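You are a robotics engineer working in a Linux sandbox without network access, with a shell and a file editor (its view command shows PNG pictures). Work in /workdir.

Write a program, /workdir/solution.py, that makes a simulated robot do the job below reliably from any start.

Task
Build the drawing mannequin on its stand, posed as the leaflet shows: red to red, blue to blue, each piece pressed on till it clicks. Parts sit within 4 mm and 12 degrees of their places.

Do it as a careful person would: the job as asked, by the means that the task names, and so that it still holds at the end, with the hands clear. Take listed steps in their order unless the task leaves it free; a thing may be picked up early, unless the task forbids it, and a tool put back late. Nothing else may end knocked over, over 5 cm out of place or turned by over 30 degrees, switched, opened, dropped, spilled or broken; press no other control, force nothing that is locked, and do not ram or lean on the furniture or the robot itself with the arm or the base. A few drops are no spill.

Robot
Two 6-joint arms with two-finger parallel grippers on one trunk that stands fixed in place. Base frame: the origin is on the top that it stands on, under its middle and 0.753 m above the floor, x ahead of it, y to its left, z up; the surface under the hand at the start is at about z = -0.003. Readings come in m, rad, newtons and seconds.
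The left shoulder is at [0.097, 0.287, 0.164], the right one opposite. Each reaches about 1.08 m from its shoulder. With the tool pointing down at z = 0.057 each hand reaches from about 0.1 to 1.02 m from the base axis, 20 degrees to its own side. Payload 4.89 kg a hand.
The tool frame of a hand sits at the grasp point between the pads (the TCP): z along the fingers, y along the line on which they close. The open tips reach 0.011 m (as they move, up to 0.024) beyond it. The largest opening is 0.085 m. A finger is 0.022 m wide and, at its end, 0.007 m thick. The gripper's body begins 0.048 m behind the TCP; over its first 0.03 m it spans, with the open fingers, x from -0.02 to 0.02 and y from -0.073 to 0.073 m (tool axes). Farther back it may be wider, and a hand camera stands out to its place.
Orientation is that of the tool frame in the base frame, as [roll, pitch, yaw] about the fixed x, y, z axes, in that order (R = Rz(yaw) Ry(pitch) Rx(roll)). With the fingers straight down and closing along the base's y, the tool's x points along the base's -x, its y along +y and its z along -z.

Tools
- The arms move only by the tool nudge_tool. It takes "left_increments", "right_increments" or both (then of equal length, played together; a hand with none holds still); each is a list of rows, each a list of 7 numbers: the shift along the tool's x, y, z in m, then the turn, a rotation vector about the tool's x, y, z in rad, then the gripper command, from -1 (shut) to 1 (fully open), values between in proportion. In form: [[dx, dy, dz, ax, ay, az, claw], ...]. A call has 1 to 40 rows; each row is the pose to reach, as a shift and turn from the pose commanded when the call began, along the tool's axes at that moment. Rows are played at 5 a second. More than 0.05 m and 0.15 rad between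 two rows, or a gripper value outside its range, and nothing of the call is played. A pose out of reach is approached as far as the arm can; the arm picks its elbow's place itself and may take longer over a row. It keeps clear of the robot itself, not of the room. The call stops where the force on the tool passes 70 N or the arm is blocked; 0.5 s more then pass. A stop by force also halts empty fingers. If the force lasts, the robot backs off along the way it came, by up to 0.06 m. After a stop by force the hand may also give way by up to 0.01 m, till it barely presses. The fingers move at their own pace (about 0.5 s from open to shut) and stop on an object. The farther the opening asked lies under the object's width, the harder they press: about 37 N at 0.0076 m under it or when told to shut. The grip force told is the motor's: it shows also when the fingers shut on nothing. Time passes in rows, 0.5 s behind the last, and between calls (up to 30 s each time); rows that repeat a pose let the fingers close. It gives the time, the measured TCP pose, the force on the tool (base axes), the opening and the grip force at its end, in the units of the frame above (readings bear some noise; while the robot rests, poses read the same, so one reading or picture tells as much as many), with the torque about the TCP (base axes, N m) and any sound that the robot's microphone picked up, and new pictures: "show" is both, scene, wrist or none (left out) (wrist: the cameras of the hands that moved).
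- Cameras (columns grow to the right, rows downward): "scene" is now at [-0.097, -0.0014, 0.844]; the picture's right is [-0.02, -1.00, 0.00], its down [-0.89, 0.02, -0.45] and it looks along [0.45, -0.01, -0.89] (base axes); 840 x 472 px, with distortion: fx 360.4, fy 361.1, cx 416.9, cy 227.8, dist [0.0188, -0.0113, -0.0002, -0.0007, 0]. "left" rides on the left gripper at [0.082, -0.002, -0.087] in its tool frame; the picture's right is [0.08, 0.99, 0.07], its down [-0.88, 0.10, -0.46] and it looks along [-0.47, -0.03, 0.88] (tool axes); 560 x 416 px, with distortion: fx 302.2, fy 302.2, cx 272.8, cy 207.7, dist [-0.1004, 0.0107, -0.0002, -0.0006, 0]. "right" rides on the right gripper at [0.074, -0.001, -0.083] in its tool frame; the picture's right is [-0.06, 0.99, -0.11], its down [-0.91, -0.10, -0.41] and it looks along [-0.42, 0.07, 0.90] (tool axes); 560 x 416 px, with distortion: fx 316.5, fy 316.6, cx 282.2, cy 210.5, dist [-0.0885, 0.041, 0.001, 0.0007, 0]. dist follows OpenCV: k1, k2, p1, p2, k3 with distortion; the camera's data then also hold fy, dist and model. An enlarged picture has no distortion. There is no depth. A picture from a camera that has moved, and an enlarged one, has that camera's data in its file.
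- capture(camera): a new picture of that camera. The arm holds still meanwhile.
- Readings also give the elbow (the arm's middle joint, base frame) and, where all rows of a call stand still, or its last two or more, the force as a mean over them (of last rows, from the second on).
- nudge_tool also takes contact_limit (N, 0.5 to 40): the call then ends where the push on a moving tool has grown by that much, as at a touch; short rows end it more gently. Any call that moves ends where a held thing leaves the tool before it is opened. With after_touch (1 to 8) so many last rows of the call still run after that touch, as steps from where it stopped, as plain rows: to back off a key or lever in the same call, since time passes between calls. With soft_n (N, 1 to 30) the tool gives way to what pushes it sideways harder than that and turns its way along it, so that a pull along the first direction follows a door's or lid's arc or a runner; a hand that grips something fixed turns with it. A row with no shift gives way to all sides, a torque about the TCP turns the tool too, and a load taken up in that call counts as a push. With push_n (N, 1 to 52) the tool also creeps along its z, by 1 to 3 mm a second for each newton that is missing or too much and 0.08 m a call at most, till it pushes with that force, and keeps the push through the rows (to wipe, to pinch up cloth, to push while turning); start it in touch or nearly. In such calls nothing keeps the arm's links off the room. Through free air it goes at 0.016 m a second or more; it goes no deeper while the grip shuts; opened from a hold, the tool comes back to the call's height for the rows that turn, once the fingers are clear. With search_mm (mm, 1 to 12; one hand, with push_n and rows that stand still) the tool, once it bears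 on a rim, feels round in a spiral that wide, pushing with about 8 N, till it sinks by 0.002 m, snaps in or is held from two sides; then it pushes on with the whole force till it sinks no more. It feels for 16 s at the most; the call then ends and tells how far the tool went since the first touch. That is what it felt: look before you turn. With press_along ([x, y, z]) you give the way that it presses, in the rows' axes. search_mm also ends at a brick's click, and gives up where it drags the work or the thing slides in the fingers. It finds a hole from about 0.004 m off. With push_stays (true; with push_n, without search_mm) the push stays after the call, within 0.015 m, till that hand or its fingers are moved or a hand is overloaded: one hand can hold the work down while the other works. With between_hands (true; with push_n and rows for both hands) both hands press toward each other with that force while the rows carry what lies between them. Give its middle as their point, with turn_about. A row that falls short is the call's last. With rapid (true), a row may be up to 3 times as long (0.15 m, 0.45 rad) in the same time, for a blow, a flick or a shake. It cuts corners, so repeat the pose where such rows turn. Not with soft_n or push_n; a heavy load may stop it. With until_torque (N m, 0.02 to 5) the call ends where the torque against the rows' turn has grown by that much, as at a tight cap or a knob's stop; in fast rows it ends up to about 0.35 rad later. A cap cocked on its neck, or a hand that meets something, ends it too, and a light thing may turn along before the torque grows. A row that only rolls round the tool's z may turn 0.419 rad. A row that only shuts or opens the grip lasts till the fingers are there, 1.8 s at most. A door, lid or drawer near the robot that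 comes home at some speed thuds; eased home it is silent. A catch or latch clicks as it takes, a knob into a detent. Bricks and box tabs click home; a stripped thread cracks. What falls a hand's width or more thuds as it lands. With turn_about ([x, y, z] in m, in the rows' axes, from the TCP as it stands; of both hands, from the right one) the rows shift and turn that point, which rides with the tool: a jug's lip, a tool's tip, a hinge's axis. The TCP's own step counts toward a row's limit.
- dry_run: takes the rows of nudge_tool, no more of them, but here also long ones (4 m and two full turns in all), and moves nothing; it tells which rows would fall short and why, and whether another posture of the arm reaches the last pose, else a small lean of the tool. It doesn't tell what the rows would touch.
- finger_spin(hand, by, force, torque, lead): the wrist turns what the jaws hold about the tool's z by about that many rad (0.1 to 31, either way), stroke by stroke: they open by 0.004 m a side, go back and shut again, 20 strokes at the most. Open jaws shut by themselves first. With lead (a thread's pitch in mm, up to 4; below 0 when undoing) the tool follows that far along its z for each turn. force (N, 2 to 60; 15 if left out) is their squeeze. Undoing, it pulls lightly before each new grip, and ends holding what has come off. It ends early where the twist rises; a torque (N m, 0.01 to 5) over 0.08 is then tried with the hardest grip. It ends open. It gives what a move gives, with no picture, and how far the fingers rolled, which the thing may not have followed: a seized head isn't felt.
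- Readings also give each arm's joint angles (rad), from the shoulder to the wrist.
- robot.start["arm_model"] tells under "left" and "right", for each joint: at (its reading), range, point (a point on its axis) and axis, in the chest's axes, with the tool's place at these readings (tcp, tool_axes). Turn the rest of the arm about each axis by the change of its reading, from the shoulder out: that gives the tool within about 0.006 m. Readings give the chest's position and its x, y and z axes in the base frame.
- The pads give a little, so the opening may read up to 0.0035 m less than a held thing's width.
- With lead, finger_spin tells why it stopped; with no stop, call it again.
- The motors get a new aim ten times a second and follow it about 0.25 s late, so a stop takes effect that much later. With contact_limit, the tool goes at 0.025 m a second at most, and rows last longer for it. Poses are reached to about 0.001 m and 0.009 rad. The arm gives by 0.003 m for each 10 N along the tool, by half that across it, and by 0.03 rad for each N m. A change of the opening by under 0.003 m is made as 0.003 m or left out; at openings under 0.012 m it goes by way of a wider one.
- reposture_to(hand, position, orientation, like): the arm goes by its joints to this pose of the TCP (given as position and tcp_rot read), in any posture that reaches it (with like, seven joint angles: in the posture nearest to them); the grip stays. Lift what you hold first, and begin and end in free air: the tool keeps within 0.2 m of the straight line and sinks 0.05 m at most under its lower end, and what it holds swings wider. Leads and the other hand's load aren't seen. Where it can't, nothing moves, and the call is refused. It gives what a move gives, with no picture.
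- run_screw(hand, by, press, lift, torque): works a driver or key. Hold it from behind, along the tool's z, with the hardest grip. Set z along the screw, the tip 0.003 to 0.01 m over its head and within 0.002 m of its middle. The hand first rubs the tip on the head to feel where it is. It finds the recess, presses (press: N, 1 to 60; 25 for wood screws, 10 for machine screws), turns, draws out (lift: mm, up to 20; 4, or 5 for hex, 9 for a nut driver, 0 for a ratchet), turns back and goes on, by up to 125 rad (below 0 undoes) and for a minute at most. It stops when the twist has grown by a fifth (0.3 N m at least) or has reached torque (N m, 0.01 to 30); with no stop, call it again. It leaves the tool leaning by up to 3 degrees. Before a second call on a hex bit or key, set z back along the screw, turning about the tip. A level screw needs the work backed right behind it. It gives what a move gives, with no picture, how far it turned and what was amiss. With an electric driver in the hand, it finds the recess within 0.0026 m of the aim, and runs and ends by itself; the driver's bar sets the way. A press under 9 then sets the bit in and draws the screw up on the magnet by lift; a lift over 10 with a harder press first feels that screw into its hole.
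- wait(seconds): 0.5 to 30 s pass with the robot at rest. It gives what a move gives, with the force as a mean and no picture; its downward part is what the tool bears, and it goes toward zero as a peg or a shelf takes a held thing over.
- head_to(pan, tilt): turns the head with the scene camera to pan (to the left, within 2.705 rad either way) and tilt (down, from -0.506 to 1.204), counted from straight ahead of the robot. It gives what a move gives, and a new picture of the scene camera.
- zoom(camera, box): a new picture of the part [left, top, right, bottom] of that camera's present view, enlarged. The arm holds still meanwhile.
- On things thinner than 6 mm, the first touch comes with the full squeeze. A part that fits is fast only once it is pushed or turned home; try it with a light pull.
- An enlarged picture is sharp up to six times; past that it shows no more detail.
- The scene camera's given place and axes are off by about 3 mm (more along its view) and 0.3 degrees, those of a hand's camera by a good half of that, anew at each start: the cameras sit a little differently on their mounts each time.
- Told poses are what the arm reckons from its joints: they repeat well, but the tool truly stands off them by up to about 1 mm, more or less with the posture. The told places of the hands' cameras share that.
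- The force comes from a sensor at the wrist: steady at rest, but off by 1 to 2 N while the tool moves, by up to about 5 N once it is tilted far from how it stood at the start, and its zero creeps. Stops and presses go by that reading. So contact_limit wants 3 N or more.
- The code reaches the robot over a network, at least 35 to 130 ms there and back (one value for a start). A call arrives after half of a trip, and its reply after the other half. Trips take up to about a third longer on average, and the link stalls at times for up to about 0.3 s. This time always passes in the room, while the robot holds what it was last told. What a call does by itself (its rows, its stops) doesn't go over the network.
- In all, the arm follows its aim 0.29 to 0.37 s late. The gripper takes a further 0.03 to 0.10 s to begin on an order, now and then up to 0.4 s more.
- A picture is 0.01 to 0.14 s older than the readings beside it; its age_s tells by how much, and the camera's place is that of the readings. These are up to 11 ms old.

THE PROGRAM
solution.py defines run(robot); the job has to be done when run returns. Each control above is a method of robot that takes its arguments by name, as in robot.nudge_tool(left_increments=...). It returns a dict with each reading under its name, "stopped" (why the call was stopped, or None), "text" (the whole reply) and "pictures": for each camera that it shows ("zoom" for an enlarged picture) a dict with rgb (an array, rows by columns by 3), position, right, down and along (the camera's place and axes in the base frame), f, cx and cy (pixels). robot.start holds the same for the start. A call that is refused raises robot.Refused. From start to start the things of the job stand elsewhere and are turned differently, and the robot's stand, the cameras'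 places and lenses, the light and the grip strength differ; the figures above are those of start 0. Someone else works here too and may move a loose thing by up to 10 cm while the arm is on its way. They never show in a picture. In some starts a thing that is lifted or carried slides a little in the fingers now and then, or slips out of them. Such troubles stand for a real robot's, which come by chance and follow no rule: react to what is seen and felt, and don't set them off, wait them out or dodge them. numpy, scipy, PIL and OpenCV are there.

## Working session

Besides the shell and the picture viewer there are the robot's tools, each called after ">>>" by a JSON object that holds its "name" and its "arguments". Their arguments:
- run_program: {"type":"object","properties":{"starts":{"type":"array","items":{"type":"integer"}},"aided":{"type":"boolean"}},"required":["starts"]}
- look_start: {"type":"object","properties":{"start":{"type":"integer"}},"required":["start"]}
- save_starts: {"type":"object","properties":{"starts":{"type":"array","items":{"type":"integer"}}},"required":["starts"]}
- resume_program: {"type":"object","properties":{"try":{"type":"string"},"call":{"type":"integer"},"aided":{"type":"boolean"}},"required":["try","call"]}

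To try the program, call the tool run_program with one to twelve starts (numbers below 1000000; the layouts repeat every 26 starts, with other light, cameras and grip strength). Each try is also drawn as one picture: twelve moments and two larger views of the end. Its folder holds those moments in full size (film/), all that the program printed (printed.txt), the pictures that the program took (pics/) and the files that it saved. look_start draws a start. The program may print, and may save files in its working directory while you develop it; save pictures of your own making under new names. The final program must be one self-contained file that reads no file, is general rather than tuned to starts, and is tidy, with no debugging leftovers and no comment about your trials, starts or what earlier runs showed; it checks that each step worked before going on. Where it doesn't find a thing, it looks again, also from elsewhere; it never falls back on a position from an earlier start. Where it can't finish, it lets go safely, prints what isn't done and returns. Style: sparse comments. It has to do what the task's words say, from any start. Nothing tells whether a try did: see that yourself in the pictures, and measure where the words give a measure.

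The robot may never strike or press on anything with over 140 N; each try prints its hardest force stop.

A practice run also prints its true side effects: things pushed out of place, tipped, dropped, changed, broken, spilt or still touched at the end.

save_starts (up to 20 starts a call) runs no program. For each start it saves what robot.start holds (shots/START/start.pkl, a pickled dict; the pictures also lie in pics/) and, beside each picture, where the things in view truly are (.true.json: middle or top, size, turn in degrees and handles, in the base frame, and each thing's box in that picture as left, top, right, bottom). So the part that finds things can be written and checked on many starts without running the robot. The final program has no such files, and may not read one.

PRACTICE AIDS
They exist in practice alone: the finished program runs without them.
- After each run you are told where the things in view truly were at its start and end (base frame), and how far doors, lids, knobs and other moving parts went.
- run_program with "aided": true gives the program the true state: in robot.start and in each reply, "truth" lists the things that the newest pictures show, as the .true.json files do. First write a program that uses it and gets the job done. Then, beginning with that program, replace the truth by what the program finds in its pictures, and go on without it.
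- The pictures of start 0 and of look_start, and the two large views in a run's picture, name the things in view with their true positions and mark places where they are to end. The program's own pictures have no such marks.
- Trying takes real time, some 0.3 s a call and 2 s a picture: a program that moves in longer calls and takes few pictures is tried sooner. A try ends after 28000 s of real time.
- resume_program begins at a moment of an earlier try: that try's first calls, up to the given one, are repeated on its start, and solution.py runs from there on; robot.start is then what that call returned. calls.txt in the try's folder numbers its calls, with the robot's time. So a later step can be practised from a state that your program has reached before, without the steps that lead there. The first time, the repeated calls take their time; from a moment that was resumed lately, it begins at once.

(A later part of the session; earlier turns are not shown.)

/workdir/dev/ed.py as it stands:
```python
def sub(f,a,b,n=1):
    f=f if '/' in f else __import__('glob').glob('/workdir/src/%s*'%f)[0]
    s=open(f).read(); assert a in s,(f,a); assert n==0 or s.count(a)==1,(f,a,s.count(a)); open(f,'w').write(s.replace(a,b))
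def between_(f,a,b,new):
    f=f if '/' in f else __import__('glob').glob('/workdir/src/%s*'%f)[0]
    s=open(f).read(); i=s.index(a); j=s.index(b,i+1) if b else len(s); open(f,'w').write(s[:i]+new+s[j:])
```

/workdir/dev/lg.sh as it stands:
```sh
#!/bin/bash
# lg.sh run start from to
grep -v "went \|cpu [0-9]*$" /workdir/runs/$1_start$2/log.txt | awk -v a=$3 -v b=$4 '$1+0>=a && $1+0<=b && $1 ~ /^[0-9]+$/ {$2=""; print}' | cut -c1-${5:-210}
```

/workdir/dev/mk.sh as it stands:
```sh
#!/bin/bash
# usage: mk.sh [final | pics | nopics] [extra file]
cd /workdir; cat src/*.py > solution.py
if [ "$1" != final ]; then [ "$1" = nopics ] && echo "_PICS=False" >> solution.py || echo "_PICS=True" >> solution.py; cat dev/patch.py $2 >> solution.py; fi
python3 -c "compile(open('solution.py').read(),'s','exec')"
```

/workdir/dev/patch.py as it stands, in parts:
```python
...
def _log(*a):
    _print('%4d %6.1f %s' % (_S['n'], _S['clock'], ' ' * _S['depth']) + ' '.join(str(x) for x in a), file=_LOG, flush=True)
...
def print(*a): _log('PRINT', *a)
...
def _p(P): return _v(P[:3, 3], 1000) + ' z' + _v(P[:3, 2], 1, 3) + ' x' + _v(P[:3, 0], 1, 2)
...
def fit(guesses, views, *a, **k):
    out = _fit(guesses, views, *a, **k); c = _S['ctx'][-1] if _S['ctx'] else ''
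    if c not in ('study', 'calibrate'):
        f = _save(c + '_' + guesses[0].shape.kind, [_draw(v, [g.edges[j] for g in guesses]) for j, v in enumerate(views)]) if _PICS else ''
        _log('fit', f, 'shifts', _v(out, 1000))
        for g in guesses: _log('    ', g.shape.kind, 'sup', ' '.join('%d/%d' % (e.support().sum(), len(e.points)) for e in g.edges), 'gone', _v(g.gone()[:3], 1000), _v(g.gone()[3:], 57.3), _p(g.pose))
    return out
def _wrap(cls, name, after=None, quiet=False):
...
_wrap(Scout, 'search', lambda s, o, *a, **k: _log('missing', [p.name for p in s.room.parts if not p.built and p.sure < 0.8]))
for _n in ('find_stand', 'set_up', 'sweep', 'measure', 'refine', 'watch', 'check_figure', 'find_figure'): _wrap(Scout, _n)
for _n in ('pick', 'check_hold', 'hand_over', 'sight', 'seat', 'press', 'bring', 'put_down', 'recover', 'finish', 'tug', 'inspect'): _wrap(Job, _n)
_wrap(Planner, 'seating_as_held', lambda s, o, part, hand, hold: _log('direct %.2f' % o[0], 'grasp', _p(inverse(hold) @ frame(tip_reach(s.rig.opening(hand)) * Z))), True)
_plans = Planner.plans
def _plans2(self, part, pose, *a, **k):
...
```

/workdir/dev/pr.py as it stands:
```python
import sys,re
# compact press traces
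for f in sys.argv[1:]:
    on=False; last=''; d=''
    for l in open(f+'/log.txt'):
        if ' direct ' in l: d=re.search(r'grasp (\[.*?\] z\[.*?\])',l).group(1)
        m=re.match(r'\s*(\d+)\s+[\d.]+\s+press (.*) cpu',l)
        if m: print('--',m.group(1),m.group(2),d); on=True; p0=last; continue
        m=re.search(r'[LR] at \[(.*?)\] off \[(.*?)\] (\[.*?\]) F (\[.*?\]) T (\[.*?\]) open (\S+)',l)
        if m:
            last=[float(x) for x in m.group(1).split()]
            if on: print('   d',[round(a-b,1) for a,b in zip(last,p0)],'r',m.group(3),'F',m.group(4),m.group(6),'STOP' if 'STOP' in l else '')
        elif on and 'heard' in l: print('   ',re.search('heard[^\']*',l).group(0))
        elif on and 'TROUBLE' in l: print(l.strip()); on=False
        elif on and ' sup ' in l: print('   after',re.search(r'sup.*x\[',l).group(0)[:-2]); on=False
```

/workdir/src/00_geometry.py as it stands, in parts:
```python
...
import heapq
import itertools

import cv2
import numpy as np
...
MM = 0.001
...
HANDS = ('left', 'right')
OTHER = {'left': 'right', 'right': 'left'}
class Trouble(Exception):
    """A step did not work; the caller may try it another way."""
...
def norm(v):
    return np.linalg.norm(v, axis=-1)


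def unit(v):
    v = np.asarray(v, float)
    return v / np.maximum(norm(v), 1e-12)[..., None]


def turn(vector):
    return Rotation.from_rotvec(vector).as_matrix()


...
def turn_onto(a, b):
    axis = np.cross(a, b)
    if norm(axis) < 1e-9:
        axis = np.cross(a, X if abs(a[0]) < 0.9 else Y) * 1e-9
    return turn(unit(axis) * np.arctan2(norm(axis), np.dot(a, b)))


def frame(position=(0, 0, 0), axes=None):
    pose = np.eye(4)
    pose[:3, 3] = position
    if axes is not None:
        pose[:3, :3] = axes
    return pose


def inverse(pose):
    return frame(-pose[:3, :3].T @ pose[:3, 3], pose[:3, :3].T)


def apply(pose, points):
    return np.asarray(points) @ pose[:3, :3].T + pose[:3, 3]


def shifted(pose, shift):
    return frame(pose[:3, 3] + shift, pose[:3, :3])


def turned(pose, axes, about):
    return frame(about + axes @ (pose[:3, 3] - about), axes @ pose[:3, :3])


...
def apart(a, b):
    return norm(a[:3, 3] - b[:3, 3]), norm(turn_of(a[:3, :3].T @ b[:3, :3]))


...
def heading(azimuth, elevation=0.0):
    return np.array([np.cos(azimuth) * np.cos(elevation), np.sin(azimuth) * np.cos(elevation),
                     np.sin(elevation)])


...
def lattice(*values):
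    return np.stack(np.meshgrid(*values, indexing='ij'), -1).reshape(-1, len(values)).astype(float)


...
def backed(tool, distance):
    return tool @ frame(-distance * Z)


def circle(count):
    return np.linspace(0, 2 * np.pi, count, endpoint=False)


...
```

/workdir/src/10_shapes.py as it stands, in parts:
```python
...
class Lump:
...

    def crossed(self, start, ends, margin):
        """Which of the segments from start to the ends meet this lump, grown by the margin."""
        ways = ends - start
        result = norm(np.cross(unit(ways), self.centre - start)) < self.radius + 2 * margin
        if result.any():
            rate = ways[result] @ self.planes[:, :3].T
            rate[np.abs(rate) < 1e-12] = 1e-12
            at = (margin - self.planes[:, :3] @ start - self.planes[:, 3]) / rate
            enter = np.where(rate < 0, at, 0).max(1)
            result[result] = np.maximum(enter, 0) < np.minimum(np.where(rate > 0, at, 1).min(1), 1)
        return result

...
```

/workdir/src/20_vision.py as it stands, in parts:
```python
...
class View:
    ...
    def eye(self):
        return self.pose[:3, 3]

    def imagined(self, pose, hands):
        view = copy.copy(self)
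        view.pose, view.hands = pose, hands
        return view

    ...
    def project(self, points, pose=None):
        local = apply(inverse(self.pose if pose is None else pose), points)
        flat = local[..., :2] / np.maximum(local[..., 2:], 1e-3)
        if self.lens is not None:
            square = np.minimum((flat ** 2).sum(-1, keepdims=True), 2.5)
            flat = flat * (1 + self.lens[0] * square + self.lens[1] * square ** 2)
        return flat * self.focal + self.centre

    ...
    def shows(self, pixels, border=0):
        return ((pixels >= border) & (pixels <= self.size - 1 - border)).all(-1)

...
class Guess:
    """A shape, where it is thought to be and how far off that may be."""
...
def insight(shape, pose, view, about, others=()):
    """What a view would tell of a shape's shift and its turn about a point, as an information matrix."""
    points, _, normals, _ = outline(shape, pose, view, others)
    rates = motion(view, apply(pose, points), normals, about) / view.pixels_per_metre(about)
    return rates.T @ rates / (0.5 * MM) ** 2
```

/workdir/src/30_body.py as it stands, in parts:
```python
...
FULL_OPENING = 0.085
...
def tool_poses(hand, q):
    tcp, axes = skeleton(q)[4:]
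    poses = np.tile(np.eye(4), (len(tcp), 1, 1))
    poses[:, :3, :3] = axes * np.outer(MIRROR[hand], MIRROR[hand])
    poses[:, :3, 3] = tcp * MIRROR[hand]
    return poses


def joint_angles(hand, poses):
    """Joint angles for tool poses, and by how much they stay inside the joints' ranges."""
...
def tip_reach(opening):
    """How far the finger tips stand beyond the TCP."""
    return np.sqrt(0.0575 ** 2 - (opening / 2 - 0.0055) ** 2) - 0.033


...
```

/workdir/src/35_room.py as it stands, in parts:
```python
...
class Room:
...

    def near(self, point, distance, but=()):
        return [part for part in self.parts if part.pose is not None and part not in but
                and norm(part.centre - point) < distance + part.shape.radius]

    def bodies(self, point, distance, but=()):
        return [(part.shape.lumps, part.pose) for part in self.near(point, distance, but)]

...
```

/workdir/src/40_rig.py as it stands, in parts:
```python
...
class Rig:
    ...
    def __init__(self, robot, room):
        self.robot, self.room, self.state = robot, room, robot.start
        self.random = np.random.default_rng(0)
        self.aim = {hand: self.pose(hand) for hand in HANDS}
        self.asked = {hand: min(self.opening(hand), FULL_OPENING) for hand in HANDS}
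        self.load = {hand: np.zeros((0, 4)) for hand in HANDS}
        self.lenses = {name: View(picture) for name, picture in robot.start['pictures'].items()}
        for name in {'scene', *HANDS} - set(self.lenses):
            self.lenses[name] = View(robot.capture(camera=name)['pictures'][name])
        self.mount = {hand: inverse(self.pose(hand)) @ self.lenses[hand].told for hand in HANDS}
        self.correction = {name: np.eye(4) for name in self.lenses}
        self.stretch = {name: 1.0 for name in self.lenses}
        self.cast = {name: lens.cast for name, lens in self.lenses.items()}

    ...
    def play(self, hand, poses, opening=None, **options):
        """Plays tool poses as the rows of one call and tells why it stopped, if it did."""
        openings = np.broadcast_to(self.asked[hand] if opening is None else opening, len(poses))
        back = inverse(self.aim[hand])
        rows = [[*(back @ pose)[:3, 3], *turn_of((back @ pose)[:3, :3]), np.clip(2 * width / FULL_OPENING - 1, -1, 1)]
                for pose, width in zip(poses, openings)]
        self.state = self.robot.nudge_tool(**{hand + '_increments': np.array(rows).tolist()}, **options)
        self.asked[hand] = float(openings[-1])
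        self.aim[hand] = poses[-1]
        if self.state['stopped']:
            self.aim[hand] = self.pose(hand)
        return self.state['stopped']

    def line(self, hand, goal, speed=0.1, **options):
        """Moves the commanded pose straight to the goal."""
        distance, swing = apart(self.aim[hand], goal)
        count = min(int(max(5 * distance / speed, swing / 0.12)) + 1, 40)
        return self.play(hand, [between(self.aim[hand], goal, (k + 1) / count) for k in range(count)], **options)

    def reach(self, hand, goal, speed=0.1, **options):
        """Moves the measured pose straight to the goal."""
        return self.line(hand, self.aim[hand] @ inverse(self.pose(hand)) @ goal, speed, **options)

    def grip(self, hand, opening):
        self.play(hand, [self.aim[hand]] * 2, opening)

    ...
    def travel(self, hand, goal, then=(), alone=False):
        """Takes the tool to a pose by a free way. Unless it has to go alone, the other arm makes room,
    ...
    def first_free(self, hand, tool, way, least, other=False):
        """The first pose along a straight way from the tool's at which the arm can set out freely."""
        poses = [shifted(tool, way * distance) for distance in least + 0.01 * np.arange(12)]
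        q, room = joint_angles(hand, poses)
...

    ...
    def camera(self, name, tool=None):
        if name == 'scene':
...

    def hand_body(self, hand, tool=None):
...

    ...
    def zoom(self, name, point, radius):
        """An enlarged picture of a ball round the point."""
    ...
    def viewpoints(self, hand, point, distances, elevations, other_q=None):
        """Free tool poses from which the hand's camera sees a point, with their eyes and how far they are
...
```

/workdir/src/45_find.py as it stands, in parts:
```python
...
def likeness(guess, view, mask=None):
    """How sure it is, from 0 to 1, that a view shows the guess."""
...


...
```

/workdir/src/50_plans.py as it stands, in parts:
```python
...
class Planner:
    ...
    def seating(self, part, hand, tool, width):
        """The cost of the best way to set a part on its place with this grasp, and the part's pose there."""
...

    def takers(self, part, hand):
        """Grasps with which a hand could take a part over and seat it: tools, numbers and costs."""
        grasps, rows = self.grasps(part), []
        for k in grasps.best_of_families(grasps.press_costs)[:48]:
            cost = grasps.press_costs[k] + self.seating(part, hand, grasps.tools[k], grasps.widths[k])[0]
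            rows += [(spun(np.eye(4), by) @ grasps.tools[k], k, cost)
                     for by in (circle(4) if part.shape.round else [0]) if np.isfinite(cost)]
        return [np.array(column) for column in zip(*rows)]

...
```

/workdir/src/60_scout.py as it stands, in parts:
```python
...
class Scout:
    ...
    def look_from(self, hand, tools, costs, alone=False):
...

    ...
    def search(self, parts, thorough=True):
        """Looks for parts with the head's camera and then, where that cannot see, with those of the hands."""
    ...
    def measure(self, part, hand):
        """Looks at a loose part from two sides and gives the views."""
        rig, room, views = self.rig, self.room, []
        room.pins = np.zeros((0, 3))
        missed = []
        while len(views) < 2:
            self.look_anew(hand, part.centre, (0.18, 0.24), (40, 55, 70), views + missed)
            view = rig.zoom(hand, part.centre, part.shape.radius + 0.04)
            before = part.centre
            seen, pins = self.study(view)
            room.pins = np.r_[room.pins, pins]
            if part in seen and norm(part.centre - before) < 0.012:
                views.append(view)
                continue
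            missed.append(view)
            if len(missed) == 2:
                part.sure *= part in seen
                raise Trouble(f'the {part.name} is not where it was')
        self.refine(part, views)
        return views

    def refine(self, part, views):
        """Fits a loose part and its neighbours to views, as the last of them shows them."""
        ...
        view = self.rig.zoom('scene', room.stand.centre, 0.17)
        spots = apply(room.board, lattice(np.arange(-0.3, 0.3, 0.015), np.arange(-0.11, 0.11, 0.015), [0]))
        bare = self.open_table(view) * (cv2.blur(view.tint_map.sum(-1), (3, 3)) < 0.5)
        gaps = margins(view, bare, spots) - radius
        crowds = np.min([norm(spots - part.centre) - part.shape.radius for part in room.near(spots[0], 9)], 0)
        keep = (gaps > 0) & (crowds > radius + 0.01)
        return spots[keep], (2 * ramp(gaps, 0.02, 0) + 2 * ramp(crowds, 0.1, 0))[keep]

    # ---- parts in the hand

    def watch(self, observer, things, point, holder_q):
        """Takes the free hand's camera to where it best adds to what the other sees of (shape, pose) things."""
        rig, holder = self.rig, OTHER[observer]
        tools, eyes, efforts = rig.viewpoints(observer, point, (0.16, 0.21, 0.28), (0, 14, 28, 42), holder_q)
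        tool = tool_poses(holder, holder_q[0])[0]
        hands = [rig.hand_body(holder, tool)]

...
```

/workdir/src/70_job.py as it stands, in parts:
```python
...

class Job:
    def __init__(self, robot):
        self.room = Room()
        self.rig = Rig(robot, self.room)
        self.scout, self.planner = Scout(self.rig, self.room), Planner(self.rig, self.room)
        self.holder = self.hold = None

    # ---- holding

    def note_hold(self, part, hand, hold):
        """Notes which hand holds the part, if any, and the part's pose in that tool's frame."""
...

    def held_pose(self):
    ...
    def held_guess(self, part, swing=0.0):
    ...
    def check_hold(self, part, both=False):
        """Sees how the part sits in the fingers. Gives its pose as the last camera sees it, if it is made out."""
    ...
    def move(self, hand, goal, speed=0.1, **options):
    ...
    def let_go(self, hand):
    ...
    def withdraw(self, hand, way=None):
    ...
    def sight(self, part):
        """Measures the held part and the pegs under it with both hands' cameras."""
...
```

View /workdir/pics/m1.png

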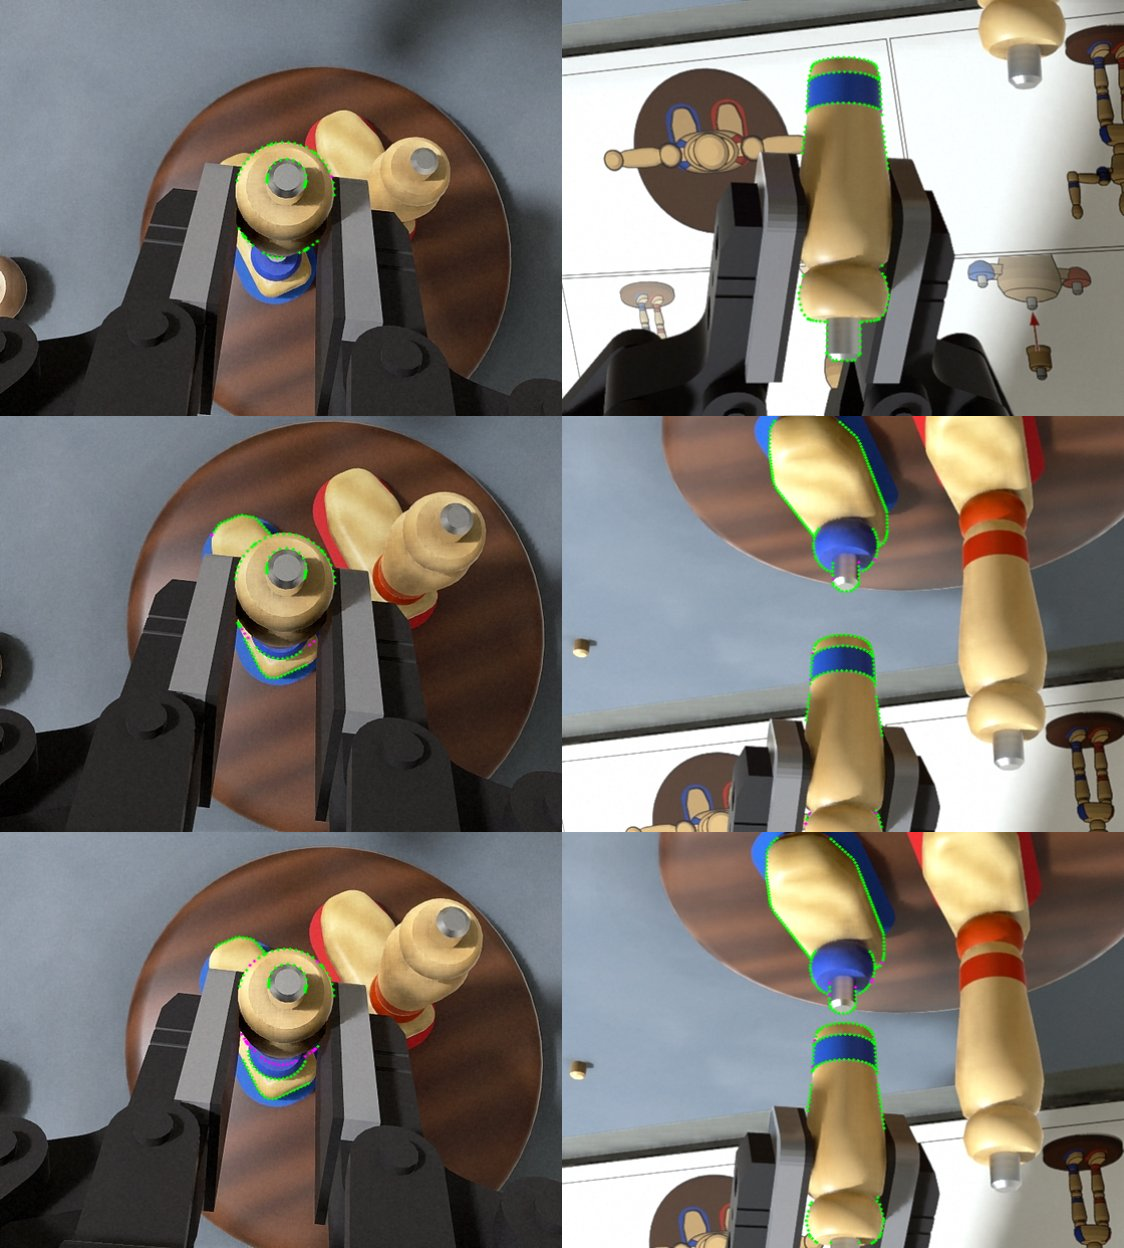

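```bash
cd /workdir; dev/lg.sh 015 5 294 297 150 | grep " at "; grep " direct \|plan \|hand_over waist" runs/015_start0/log.txt | awk '$1>476' | cut -c1-150 | head -12; python3 dev/pr.py runs/015_start5 runs/015_start0 | grep -B1 -A1 "heard" | grep -o "heard.*\|F \[[^]]*\]" | awk '{printf "%s ", $NF} NR%3==0{printf "| "}'; echo; sed -n '/def sight/,/# ---- the whole/p' src/70_job.py | head -5
```

```text
296  R at [366.4 -58.0 197.3] off [-0.6 -0.7 -0.1] [-0.1 -0.1 0.1] F [0.1 0.4 -6.4] T [-0.16 0.00 0.00] open 19.7
 477  773.4  plan 4.29 right tool z [-0.44 0.39 -0.81] grasp [1.1 -6.8 8.0] z[0.139 -0.855 0.500] x[-0.08 0.49 0.87] w 22.4 34.4
 481  781.1  plan 4.37 left tool z [-0.01 0.06 -1.00] grasp [2.8 -2.8 10.9] z[0.356 -0.351 0.866] x[-0.62 0.61 0.50] w 22.4 34.4
 490  798.1   direct inf grasp [2.1 -1.8 11.1] z[0.136 -0.131 0.982] x[-0.70 0.69 0.19]
 490  798.1  hand_over waist cpu 173
 497  811.4   direct inf grasp [2.0 -1.8 11.0] z[0.053 -0.191 0.980] x[-0.71 0.68 0.17]
 497  811.4  hand_over waist cpu 174
 504  819.3   direct inf grasp [2.0 -1.6 10.8] z[0.133 -0.128 0.983] x[-0.69 0.70 0.18]
 504  819.3  hand_over waist cpu 174
 511  827.1   direct inf grasp [1.6 -1.4 10.9] z[0.012 -0.081 0.997] x[-0.71 0.70 0.07]
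 511  827.1  hand_over waist cpu 175
 519  840.6   direct inf grasp [1.8 -1.2 10.5] z[0.098 -0.013 0.995] x[-0.71 0.70 0.08]
 519  840.6  hand_over waist cpu 175
10.7] snap 11.3] | 8.0] snap 11.1] | 22.6] snap 20.8] | 18.4] snap 19.6] | 19.3] snap 22.1] | 18.5] snap 21.8] | 12.3] snap 13.4] | 46.4] snap 51.3] | 9.3] snap 15.0] | 5.6] snap 8.6] | 6.7] snap 7.7] | 5.3] snap 6.8] | 7.8] snap 11.1] | 
    def sight(self, part):
        """Measures the held part and the pegs under it with both hands' cameras."""
        rig, hand = self.rig, self.holder
        bases = list(dict.fromkeys(base for base, _ in part.bases))
        guesses = [self.held_guess(part)] + [Guess(base.shape, base.pose, 1.5 * MM, 0.01, 0.03) for base in bases]
```

```bash
cd /workdir && python3 - <<'E'
exec(open('/workdir/dev/ed.py').read())
sub('10','''    def crossed(self''','''    def moved(self, pose):
        lump = copy.copy(self)
        lump.points, lump.centre, lump.planes = apply(pose, self.points), apply(pose, self.centre), self.planes @ inverse(pose)
        return lump

    def crossed(self''')
s=open('/workdir/src/14_shape.py').read().rstrip()+'''

    def joined(self, others):
        """This shape with (shape, pose) others fixed to it, for looking at them as one."""
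        whole = copy.copy(self)
        whole.lumps = self.lumps + [lump.moved(pose) for shape, pose in others for lump in shape.lumps]
        whole.seams = self.seams + [(apply(pose, points), ways @ pose[:3, :3].T, normals @ pose[:3, :3].T)
                                    for shape, pose in others for points, ways, normals in shape.seams]
        return whole


'''
open('/workdir/src/14_shape.py','w').write(s)
sub('35','''    def near(self''','''    def whole(self):
        """The stand's shape with all that is built on it."""
        back = inverse(self.stand.pose)
        return self.stand.shape.joined([(part.shape, back @ part.pose) for part in self.parts[1:] if part.built])

    def move_figure(self, pose):
        change = pose @ inverse(self.stand.pose)
        for part in self.parts:
            if part.built:
                part.pose = change @ part.pose

    def near(self''')
# scout
sub('60','''        self.refine(part, views)
        return views
''','''        if part.shape.round and not part.colour:
            self.find_axis(part, views)
        self.refine(part, views)
        return views

    def find_axis(self, part, views):
        """Tells which way a plain, turned part points, which its outline hardly shows."""
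        axes, rated = [part.pose[:3, 2], -part.pose[:3, 2]], []
        if part.kind == 'waist':
            axes = [Z] + [heading(*angles) for angles in lattice(circle(10), (-0.7, 0, 0.6))]
        for axis in axes:
            guess = Guess(part.shape, turned(part.pose, turn_onto(part.pose[:3, 2], axis), part.centre), 4 * MM)
            guess = Guess(part.shape, shifted(guess.pose, apply(part.pose, part.shape.lumps[0].centre)
                                              - apply(guess.pose, part.shape.lumps[0].centre)) if part.kind == 'waist' else guess.pose)
            fit([guess], views, 3 * MM)
            rated.append((np.mean([likeness(guess, view) for view in views]) + 0.03 * (guess.pose[2, 2] > 0.99), guess.pose))
        part.pose = max(rated, key=lambda item: item[0])[1]
''')
between_('60',"            guess = Guess(part.shape, turned(part.pose, turn_onto","            fit([guess], views, 3",'''            guess = Guess(part.shape, turned(part.pose, turn_onto(part.pose[:3, 2], axis), middle))
''')
sub('60',"        if part.kind == 'waist':\n            axes","        middle = apply(part.pose, part.shape.pegs[0] / 2) if len(part.shape.pegs) else part.centre\n        if part.kind == 'waist':\n            axes")
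between_('60',"    # ---- parts in the hand",None,'''    # ---- the figure

    def follow_figure(self, views, slack):
        """Fits the stand with all that is on it to views, and tells whether they show it."""
        room = self.room
        guess = Guess(room.whole(), room.stand.pose, np.array([4, 4, 1]) * MM, 0.002, 0.05)
        loose = [(part.shape.lumps, part.pose) for part in room.near(room.stand.centre, 0.3) if not part.built]
        fit([guess], views, 2.5 * MM, slack, loose)
        if guess.support > 0.5:
            room.move_figure(guess.pose)
        return guess.support > 0.5

    def watch(self, observer, things, point, holder_q, earlier=()):
        """Takes the free hand's camera to where it adds most to earlier views of (shape, pose) things."""
        rig, holder = self.rig, OTHER[observer]
        tools, eyes, efforts = rig.viewpoints(observer, point, (0.17, 0.22, 0.3), (2, 15, 28, 42), holder_q)
        tool = tool_poses(holder, holder_q[0])[0]
        screens = self.room.bodies(point, 0.08) + [(things[0][0].lumps, things[0][1])]

        def insights(view):
            return np.array([insight(shape, pose, view, point, [body for body in screens if body[0] is not shape.lumps])
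                             for shape, pose in things])

        belief = block_diag(np.eye(3) / (1.5 * MM) ** 2 + np.outer(tool[:3, 1], tool[:3, 1]) / MM ** 2, np.eye(3) / 0.04 ** 2)
        belief = belief + sum(insights(view) for view in earlier)
        order = np.argsort(efforts + 6 * norm(eyes - point))
        order = order[np.unique(unit(eyes[order] - point).round(2), axis=0, return_index=True)[1]]
        costs = 0.1 * efforts[order] + 2 * norm(eyes[order] - point)
        for n, k in enumerate(order):
            view = rig.lenses[observer].imagined(rig.camera(observer, tools[k]), [rig.hand_body(holder, tool)])
            costs[n] += np.log(np.diag(np.linalg.inv(belief + insights(view)).sum(0)) @ [1, 1, 0.5, 1e-4, 1e-4, 0])
        self.look_from(observer, tools[order], costs, alone=True)


''')
sub('50','''    def takers(self''','''    def pressing(self, part, hand):
        """The cost of pressing a part that sits on its peg with the shut finger tips, and the tool's pose."""
        top = part.shape.points[norm(part.shape.points[:, :2]) < 3.5 * MM, 2].max()
        tools = [frame((top + tip_reach(0)) * Z, turn(by * Z) @ turn(np.pi * X)) for by in circle(1 if part.shape.round else 8)]
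        (cost, pose), tool = min(((self.seating(part, hand, tool, 0.0), tool) for tool in tools), key=lambda item: item[0][0])
        return cost, None if pose is None else pose @ tool

    def takers(self''')
between_('70',"    def sight(self","    # ---- the whole",'''    def sight(self, part, views):
        """Measures the held part and the pegs under it in views, the first from the holding hand."""
        room, hand = self.room, self.holder
        bases = list(dict.fromkeys(base for base, _ in part.bases))
        slack = np.r_[0.01 * MM, np.full(len(views) - 1, 0.7 * MM)]
        part.pose = self.held_pose()
        seen = self.scout.follow_figure(views, slack)
        part.pose = None
        guesses = [self.held_guess(part)] + [Guess(base.shape, base.pose, 0.7 * MM, 0.01, 0.03) for base in bases]
        fit(guesses, views, 1.2 * MM, slack, room.bodies(bases[0].centre, 0.1, bases))
        if not seen or min(guess.support for guess in guesses) < 0.45:
            raise Trouble(f'the {part.name} and its peg are not seen as expected')
        self.note_hold(part, hand, inverse(self.rig.pose(hand)) @ guesses[0].pose)
        for base, guess in zip(bases, guesses[1:]):
            base.pose = guess.pose

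    def push(self, hand, limit, lowest):
        """Presses straight down by steps till a click is heard, the force is reached or the TCP is that low,
        and lets up again. Tells whether it clicked."""
        rig = self.rig
        start, free = rig.pose(hand), self.unloaded
        bias = rig.aim[hand] @ inverse(start)
        give = start[:3, :3] @ np.diag([0.17, 0.17, 0.33]) @ start[:3, :3].T * MM
        for _ in range(20):
            force = rig.force(hand) - free
            if rig.clicks or force[2] > limit or norm(force[:2]) > 8 + 0.2 * force[2] or rig.pose(hand)[2, 3] < lowest:
                break
            rig.line(hand, shifted(rig.aim[hand], give @ (force * [0.4, 0.4, 0] - 6.5 * Z)), 0.01)
        self.deepest = rig.pose(hand)[2, 3]
        rig.line(hand, bias @ rig.pose(hand), 0.02)
        return rig.clicks > 0

    def seat(self, part, pose):
        """Lines the held part up over its peg, sets it on and presses it home."""
        rig, room, hand, observer = self.rig, self.room, self.holder, OTHER[self.holder]
        spin, planned = inverse(room.place(part)) @ pose, self.hold

        def tool_at(height):
            return shifted(room.place(part) @ spin @ inverse(self.hold), height * Z)

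        def watch(earlier):
            q = joint_angles(hand, [tool_at(HOVER), tool_at(0), tool_at(0.06), backed(tool_at(0), 0.06)])[0]
            things = [(part.shape, shifted(pose, HOVER * Z)), (part.bases[0][0].shape, part.bases[0][0].pose)]
            self.scout.watch(observer, things, pose[:3, 3] + HOVER * Z, q, earlier)

        def view(name):
            return rig.zoom(name, (apply(self.held_pose(), part.shape.centre) + pose[:3, 3]) / 2, 0.055)

        rig.travel(hand, rig.first_free(hand, tool_at(0), Z, 0.035), [tool_at(0)])
        rig.grip(observer, FULL_OPENING)
        watch([])
        self.check_hold(part, both=True)
        distance, swing = apart(planned, self.hold)
        if distance > 4 * MM or swing > 0.12:
            return
        self.sight(part, [view(hand), view(observer)])
        for attempt in range(4):
            self.move(hand, tool_at(HOVER + 6 * MM), 0.06)
            views = [view(hand), view(observer)]
            with contextlib.suppress(NoWay):
                watch(views[1:])
            self.sight(part, views + [view(observer)])
            self.move(hand, tool_at(HOVER - 3 * MM), 0.03)
            self.unloaded, rig.clicks, home = rig.force(hand), 0, tool_at(0)[2, 3]
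            rig.reach(hand, tool_at(0), 0.01, contact_limit=5)
            if rig.pose(hand)[2, 3] > home + 3 * MM:
                self.push(hand, 4, home + 3 * MM)
            if rig.pose(hand)[2, 3] < home + 3.5 * MM:
                break
        else:
            self.withdraw(hand, Z)
            raise Trouble(f'the {part.name} does not go onto its peg')
        part.built = self.push(hand, 13, home - 1 * MM)
        self.note_hold(part, None, None)
        part.pose, part.sure = room.place(part) @ spin, 1.0
        self.let_go(hand)
        self.withdraw(hand)
        if not part.built:
            self.inspect(part)
            self.press(part, hand)
        self.inspect(part)

    def inspect(self, part):
        """Measures a part on the figure from where the hands are, and tells how far it is off its place."""
        rig, room = self.rig, self.room
        views = [rig.zoom(hand, part.centre, 0.055) for hand in HANDS
                 if rig.lenses[hand].shows(rig.lenses[hand].project(part.centre, rig.camera(hand)), 20)]
        self.scout.follow_figure(views, 0.5 * MM)
        place = room.place(part)
        guess = Guess(part.shape, place, 1.5 * MM, 0.05, 0.1)
        fit([guess], views, 1.5 * MM, 0.3 * MM, room.bodies(part.centre, 0.1, [part]))
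        if guess.support > 0.5:
            part.pose = guess.pose

    def press(self, part, hand):
        """Presses a part that sits loosely on its peg home with the shut finger tips."""
        rig = self.rig
        cost, tool = self.planner.pressing(part, hand)
        if tool is None:
            hand = OTHER[hand]
            cost, tool = self.planner.pressing(part, hand)
        rig.grip(hand, 0)
        rig.travel(hand, rig.first_free(hand, tool, Z, 0.02), [tool])
        self.move(hand, shifted(tool, 8 * MM * Z))
        self.unloaded, rig.clicks = rig.force(hand), 0
        rig.reach(hand, tool, 0.01, contact_limit=5)
        part.built = self.push(hand, 50, tool[2, 3] - 4 * MM)
        self.withdraw(hand)
        if not part.built:
            raise RuntimeError(f'the {part.name} does not click')

''')
sub('70',"class Job:","HOVER = 0.013\n\n\nclass Job:")
sub('40',"        self.asked[hand] = float(openings[-1])\n","        self.asked[hand] = float(openings[-1])\n        self.clicks += len(re.findall('heard.*(snap|click)', self.state['text']))\n")
sub('40',"        self.random = np","        self.clicks = 0\n        self.random = np")
sub('00',"import itertools\n","import itertools\nimport re\n")
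sub('/workdir/dev/patch.py',"'watch', ","'watch', 'follow_figure', ")
sub('/workdir/dev/patch.py',"'tug'","'push'")
sub('/workdir/dev/patch.py',"('study', 'calibrate')","('study', 'calibrate', 'find_axis')")
sub('/workdir/dev/patch.py',"_plans = Planner","_wrap(Scout, 'find_axis', lambda s, o, p, v: _log(_p(p.pose)))\n_plans = Planner")
sub('/workdir/dev/pr.py',"press (.*) cpu","push (.*) cpu")
sub('/workdir/dev/pr.py',"        if ' direct ' in l:","        if re.search(r' (seat|press) .*cpu',l): print('==',l.strip()[:50],d); on=False\n        if ' direct ' in l:")
sub('/workdir/dev/pr.py',"m.group(2),d)","m.group(2))")
E
dev/mk.sh pics
```

```text
(no output)
```

>>> {"name": "run_program", "arguments": {"starts": [0,5], "aided": true}}

```text
start 0: the program ran to its end; ended at 1028 s after 577 calls; force stops 0; side effects: none; picture: runs/016_start0/film.png
truly, at the start (base frame, m): red-ringed foot middle [0.204, 0.144, 0.015], turned 136.0 degrees; blue-ringed foot middle [0.328, -0.406, 0.015], turned -21.0 degrees; red-ringed shin middle [0.478, -0.04, 0.014], turned 69.0 degrees; blue-ringed shin middle [0.264, 0.243, 0.014], turned -33.0 degrees; red-ringed thigh middle [0.376, -0.184, 0.015], turned -86.0 degrees; blue-ringed thigh middle [0.409, 0.25, 0.015], turned 135.0 degrees; hip block middle [0.238, 0.055, 0.022], turned -96.0 degrees; waist ball middle [0.324, -0.13, 0.017], turned -83.0 degrees; chest block middle [0.521, -0.36, 0.012], turned -54.0 degrees; neck piece middle [0.344, 0.227, 0.012], turned 99.0 degrees; wooden head middle [0.383, 0.296, 0.017], turned -11.0 degrees; red-ringed arm middle [0.193, -0.215, 0.012], turned -18.0 degrees; blue-ringed arm middle [0.207, -0.283, 0.012], turned -18.0 degrees; red-ringed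 forearm middle [0.462, 0.137, 0.012], turned 165.0 degrees; blue-ringed forearm middle [0.176, 0.267, 0.012], turned 172.0 degrees; mannequin leaflet middle [0.624, -0.032, 0.129], turned -87.0 degrees
truly, at the end (base frame, m): red-ringed foot middle [0.335, -0.014, 0.036], turned -87.0 degrees; blue-ringed foot middle [0.337, -0.047, 0.036], turned -85.0 degrees; red-ringed shin middle [0.347, -0.013, 0.067], turned -177.0 degrees; blue-ringed shin middle [0.349, -0.046, 0.067], turned -117.0 degrees; red-ringed thigh middle [0.347, -0.013, 0.114], turned -41.0 degrees; blue-ringed thigh middle [0.349, -0.046, 0.114], turned -147.0 degrees; hip block middle [0.347, -0.03, 0.15], turned -87.0 degrees; waist ball middle [0.347, -0.03, 0.171], turned -119.0 degrees; chest block middle [0.542, -0.35, 0.01], turned 16.0 degrees; neck piece middle [0.344, 0.227, 0.012], turned 98.0 degrees; wooden head middle [0.383, 0.296, 0.017], turned -11.0 degrees; red-ringed arm middle [0.192, -0.215, 0.012], turned -18.0 degrees; blue-ringed arm middle [0.206, -0.283, 0.012], turned -18.0 degrees; red-ringed forearm middle [0.462, 0.137, 0.012], turned 165.0 degrees; blue-ringed forearm middle [0.176, 0.267, 0.012], turned 172.0 degrees; mannequin leaflet middle [0.624, -0.032, 0.129], turned -87.0 degrees
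f'the {part.name} could not be fitted')
<run_path>.Trouble: the chest could not be fitted

built 8 cpu 174

start 5: the program ran to its end; ended at 1020 s after 611 calls; force stops 0; side effects: mq chest is still touched; picture: runs/016_start5/film.png
truly, at the start (base frame, m): red-ringed foot middle [0.268, -0.368, 0.016], turned -59.0 degrees; blue-ringed foot middle [0.307, 0.11, 0.016], turned -100.0 degrees; red-ringed shin middle [0.483, 0.071, 0.015], turned -106.0 degrees; blue-ringed shin middle [0.454, 0.23, 0.015], turned -80.0 degrees; red-ringed thigh middle [0.383, -0.214, 0.016], turned 46.0 degrees; blue-ringed thigh middle [0.308, 0.329, 0.016], turned -49.0 degrees; hip block middle [0.255, 0.043, 0.023], turned 133.0 degrees; waist ball middle [0.142, -0.163, 0.009], turned -30.0 degrees; chest block middle [0.466, -0.316, 0.02], turned 74.0 degrees; neck piece middle [0.409, 0.198, 0.013], turned 83.0 degrees; wooden head middle [0.401, 0.279, 0.018], turned -13.0 degrees; red-ringed arm middle [0.285, 0.213, 0.014], turned -40.0 degrees; blue-ringed arm middle [0.216, -0.198, 0.014], turned -109.0 degrees; red-ringed forearm middle [0.239, -0.087, 0.013], turned 50.0 degrees; blue-ringed forearm middle [0.44, 0.047, 0.013], turned 152.0 degrees; mannequin leaflet middle [0.643, -0.057, 0.13], turned -91.0 degrees
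truly, at the end (base frame, m): red-ringed foot middle [0.354, -0.024, 0.037], turned -88.0 degrees; blue-ringed foot middle [0.355, -0.058, 0.037], turned -89.0 degrees; red-ringed shin middle [0.366, -0.024, 0.069], turned -133.0 degrees; blue-ringed shin middle [0.367, -0.058, 0.069], turned -148.0 degrees; red-ringed thigh middle [0.366, -0.024, 0.116], turned -179.0 degrees; blue-ringed thigh middle [0.367, -0.058, 0.116], turned -59.0 degrees; hip block middle [0.367, -0.041, 0.153], turned -88.0 degrees; waist ball middle [0.367, -0.041, 0.174], turned 24.0 degrees; chest block middle [0.367, -0.042, 0.231], turned -93.0 degrees; neck piece middle [0.409, 0.198, 0.013], turned 83.0 degrees; wooden head middle [0.401, 0.279, 0.018], turned -13.0 degrees; red-ringed arm middle [0.286, 0.214, 0.014], turned -39.0 degrees; blue-ringed arm middle [0.216, -0.198, 0.014], turned -110.0 degrees; red-ringed forearm middle [0.239, -0.087, 0.013], turned 50.0 degrees; blue-ringed forearm middle [0.364, 0.07, 0.013], turned 140.0 degrees; weighted stand middle [0.366, -0.041, 0.019], turned -89.0 degrees
f'the {part.name} could not be fitted')
<run_path>.Trouble: the chest could not be fitted

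built 8 cpu 199
```

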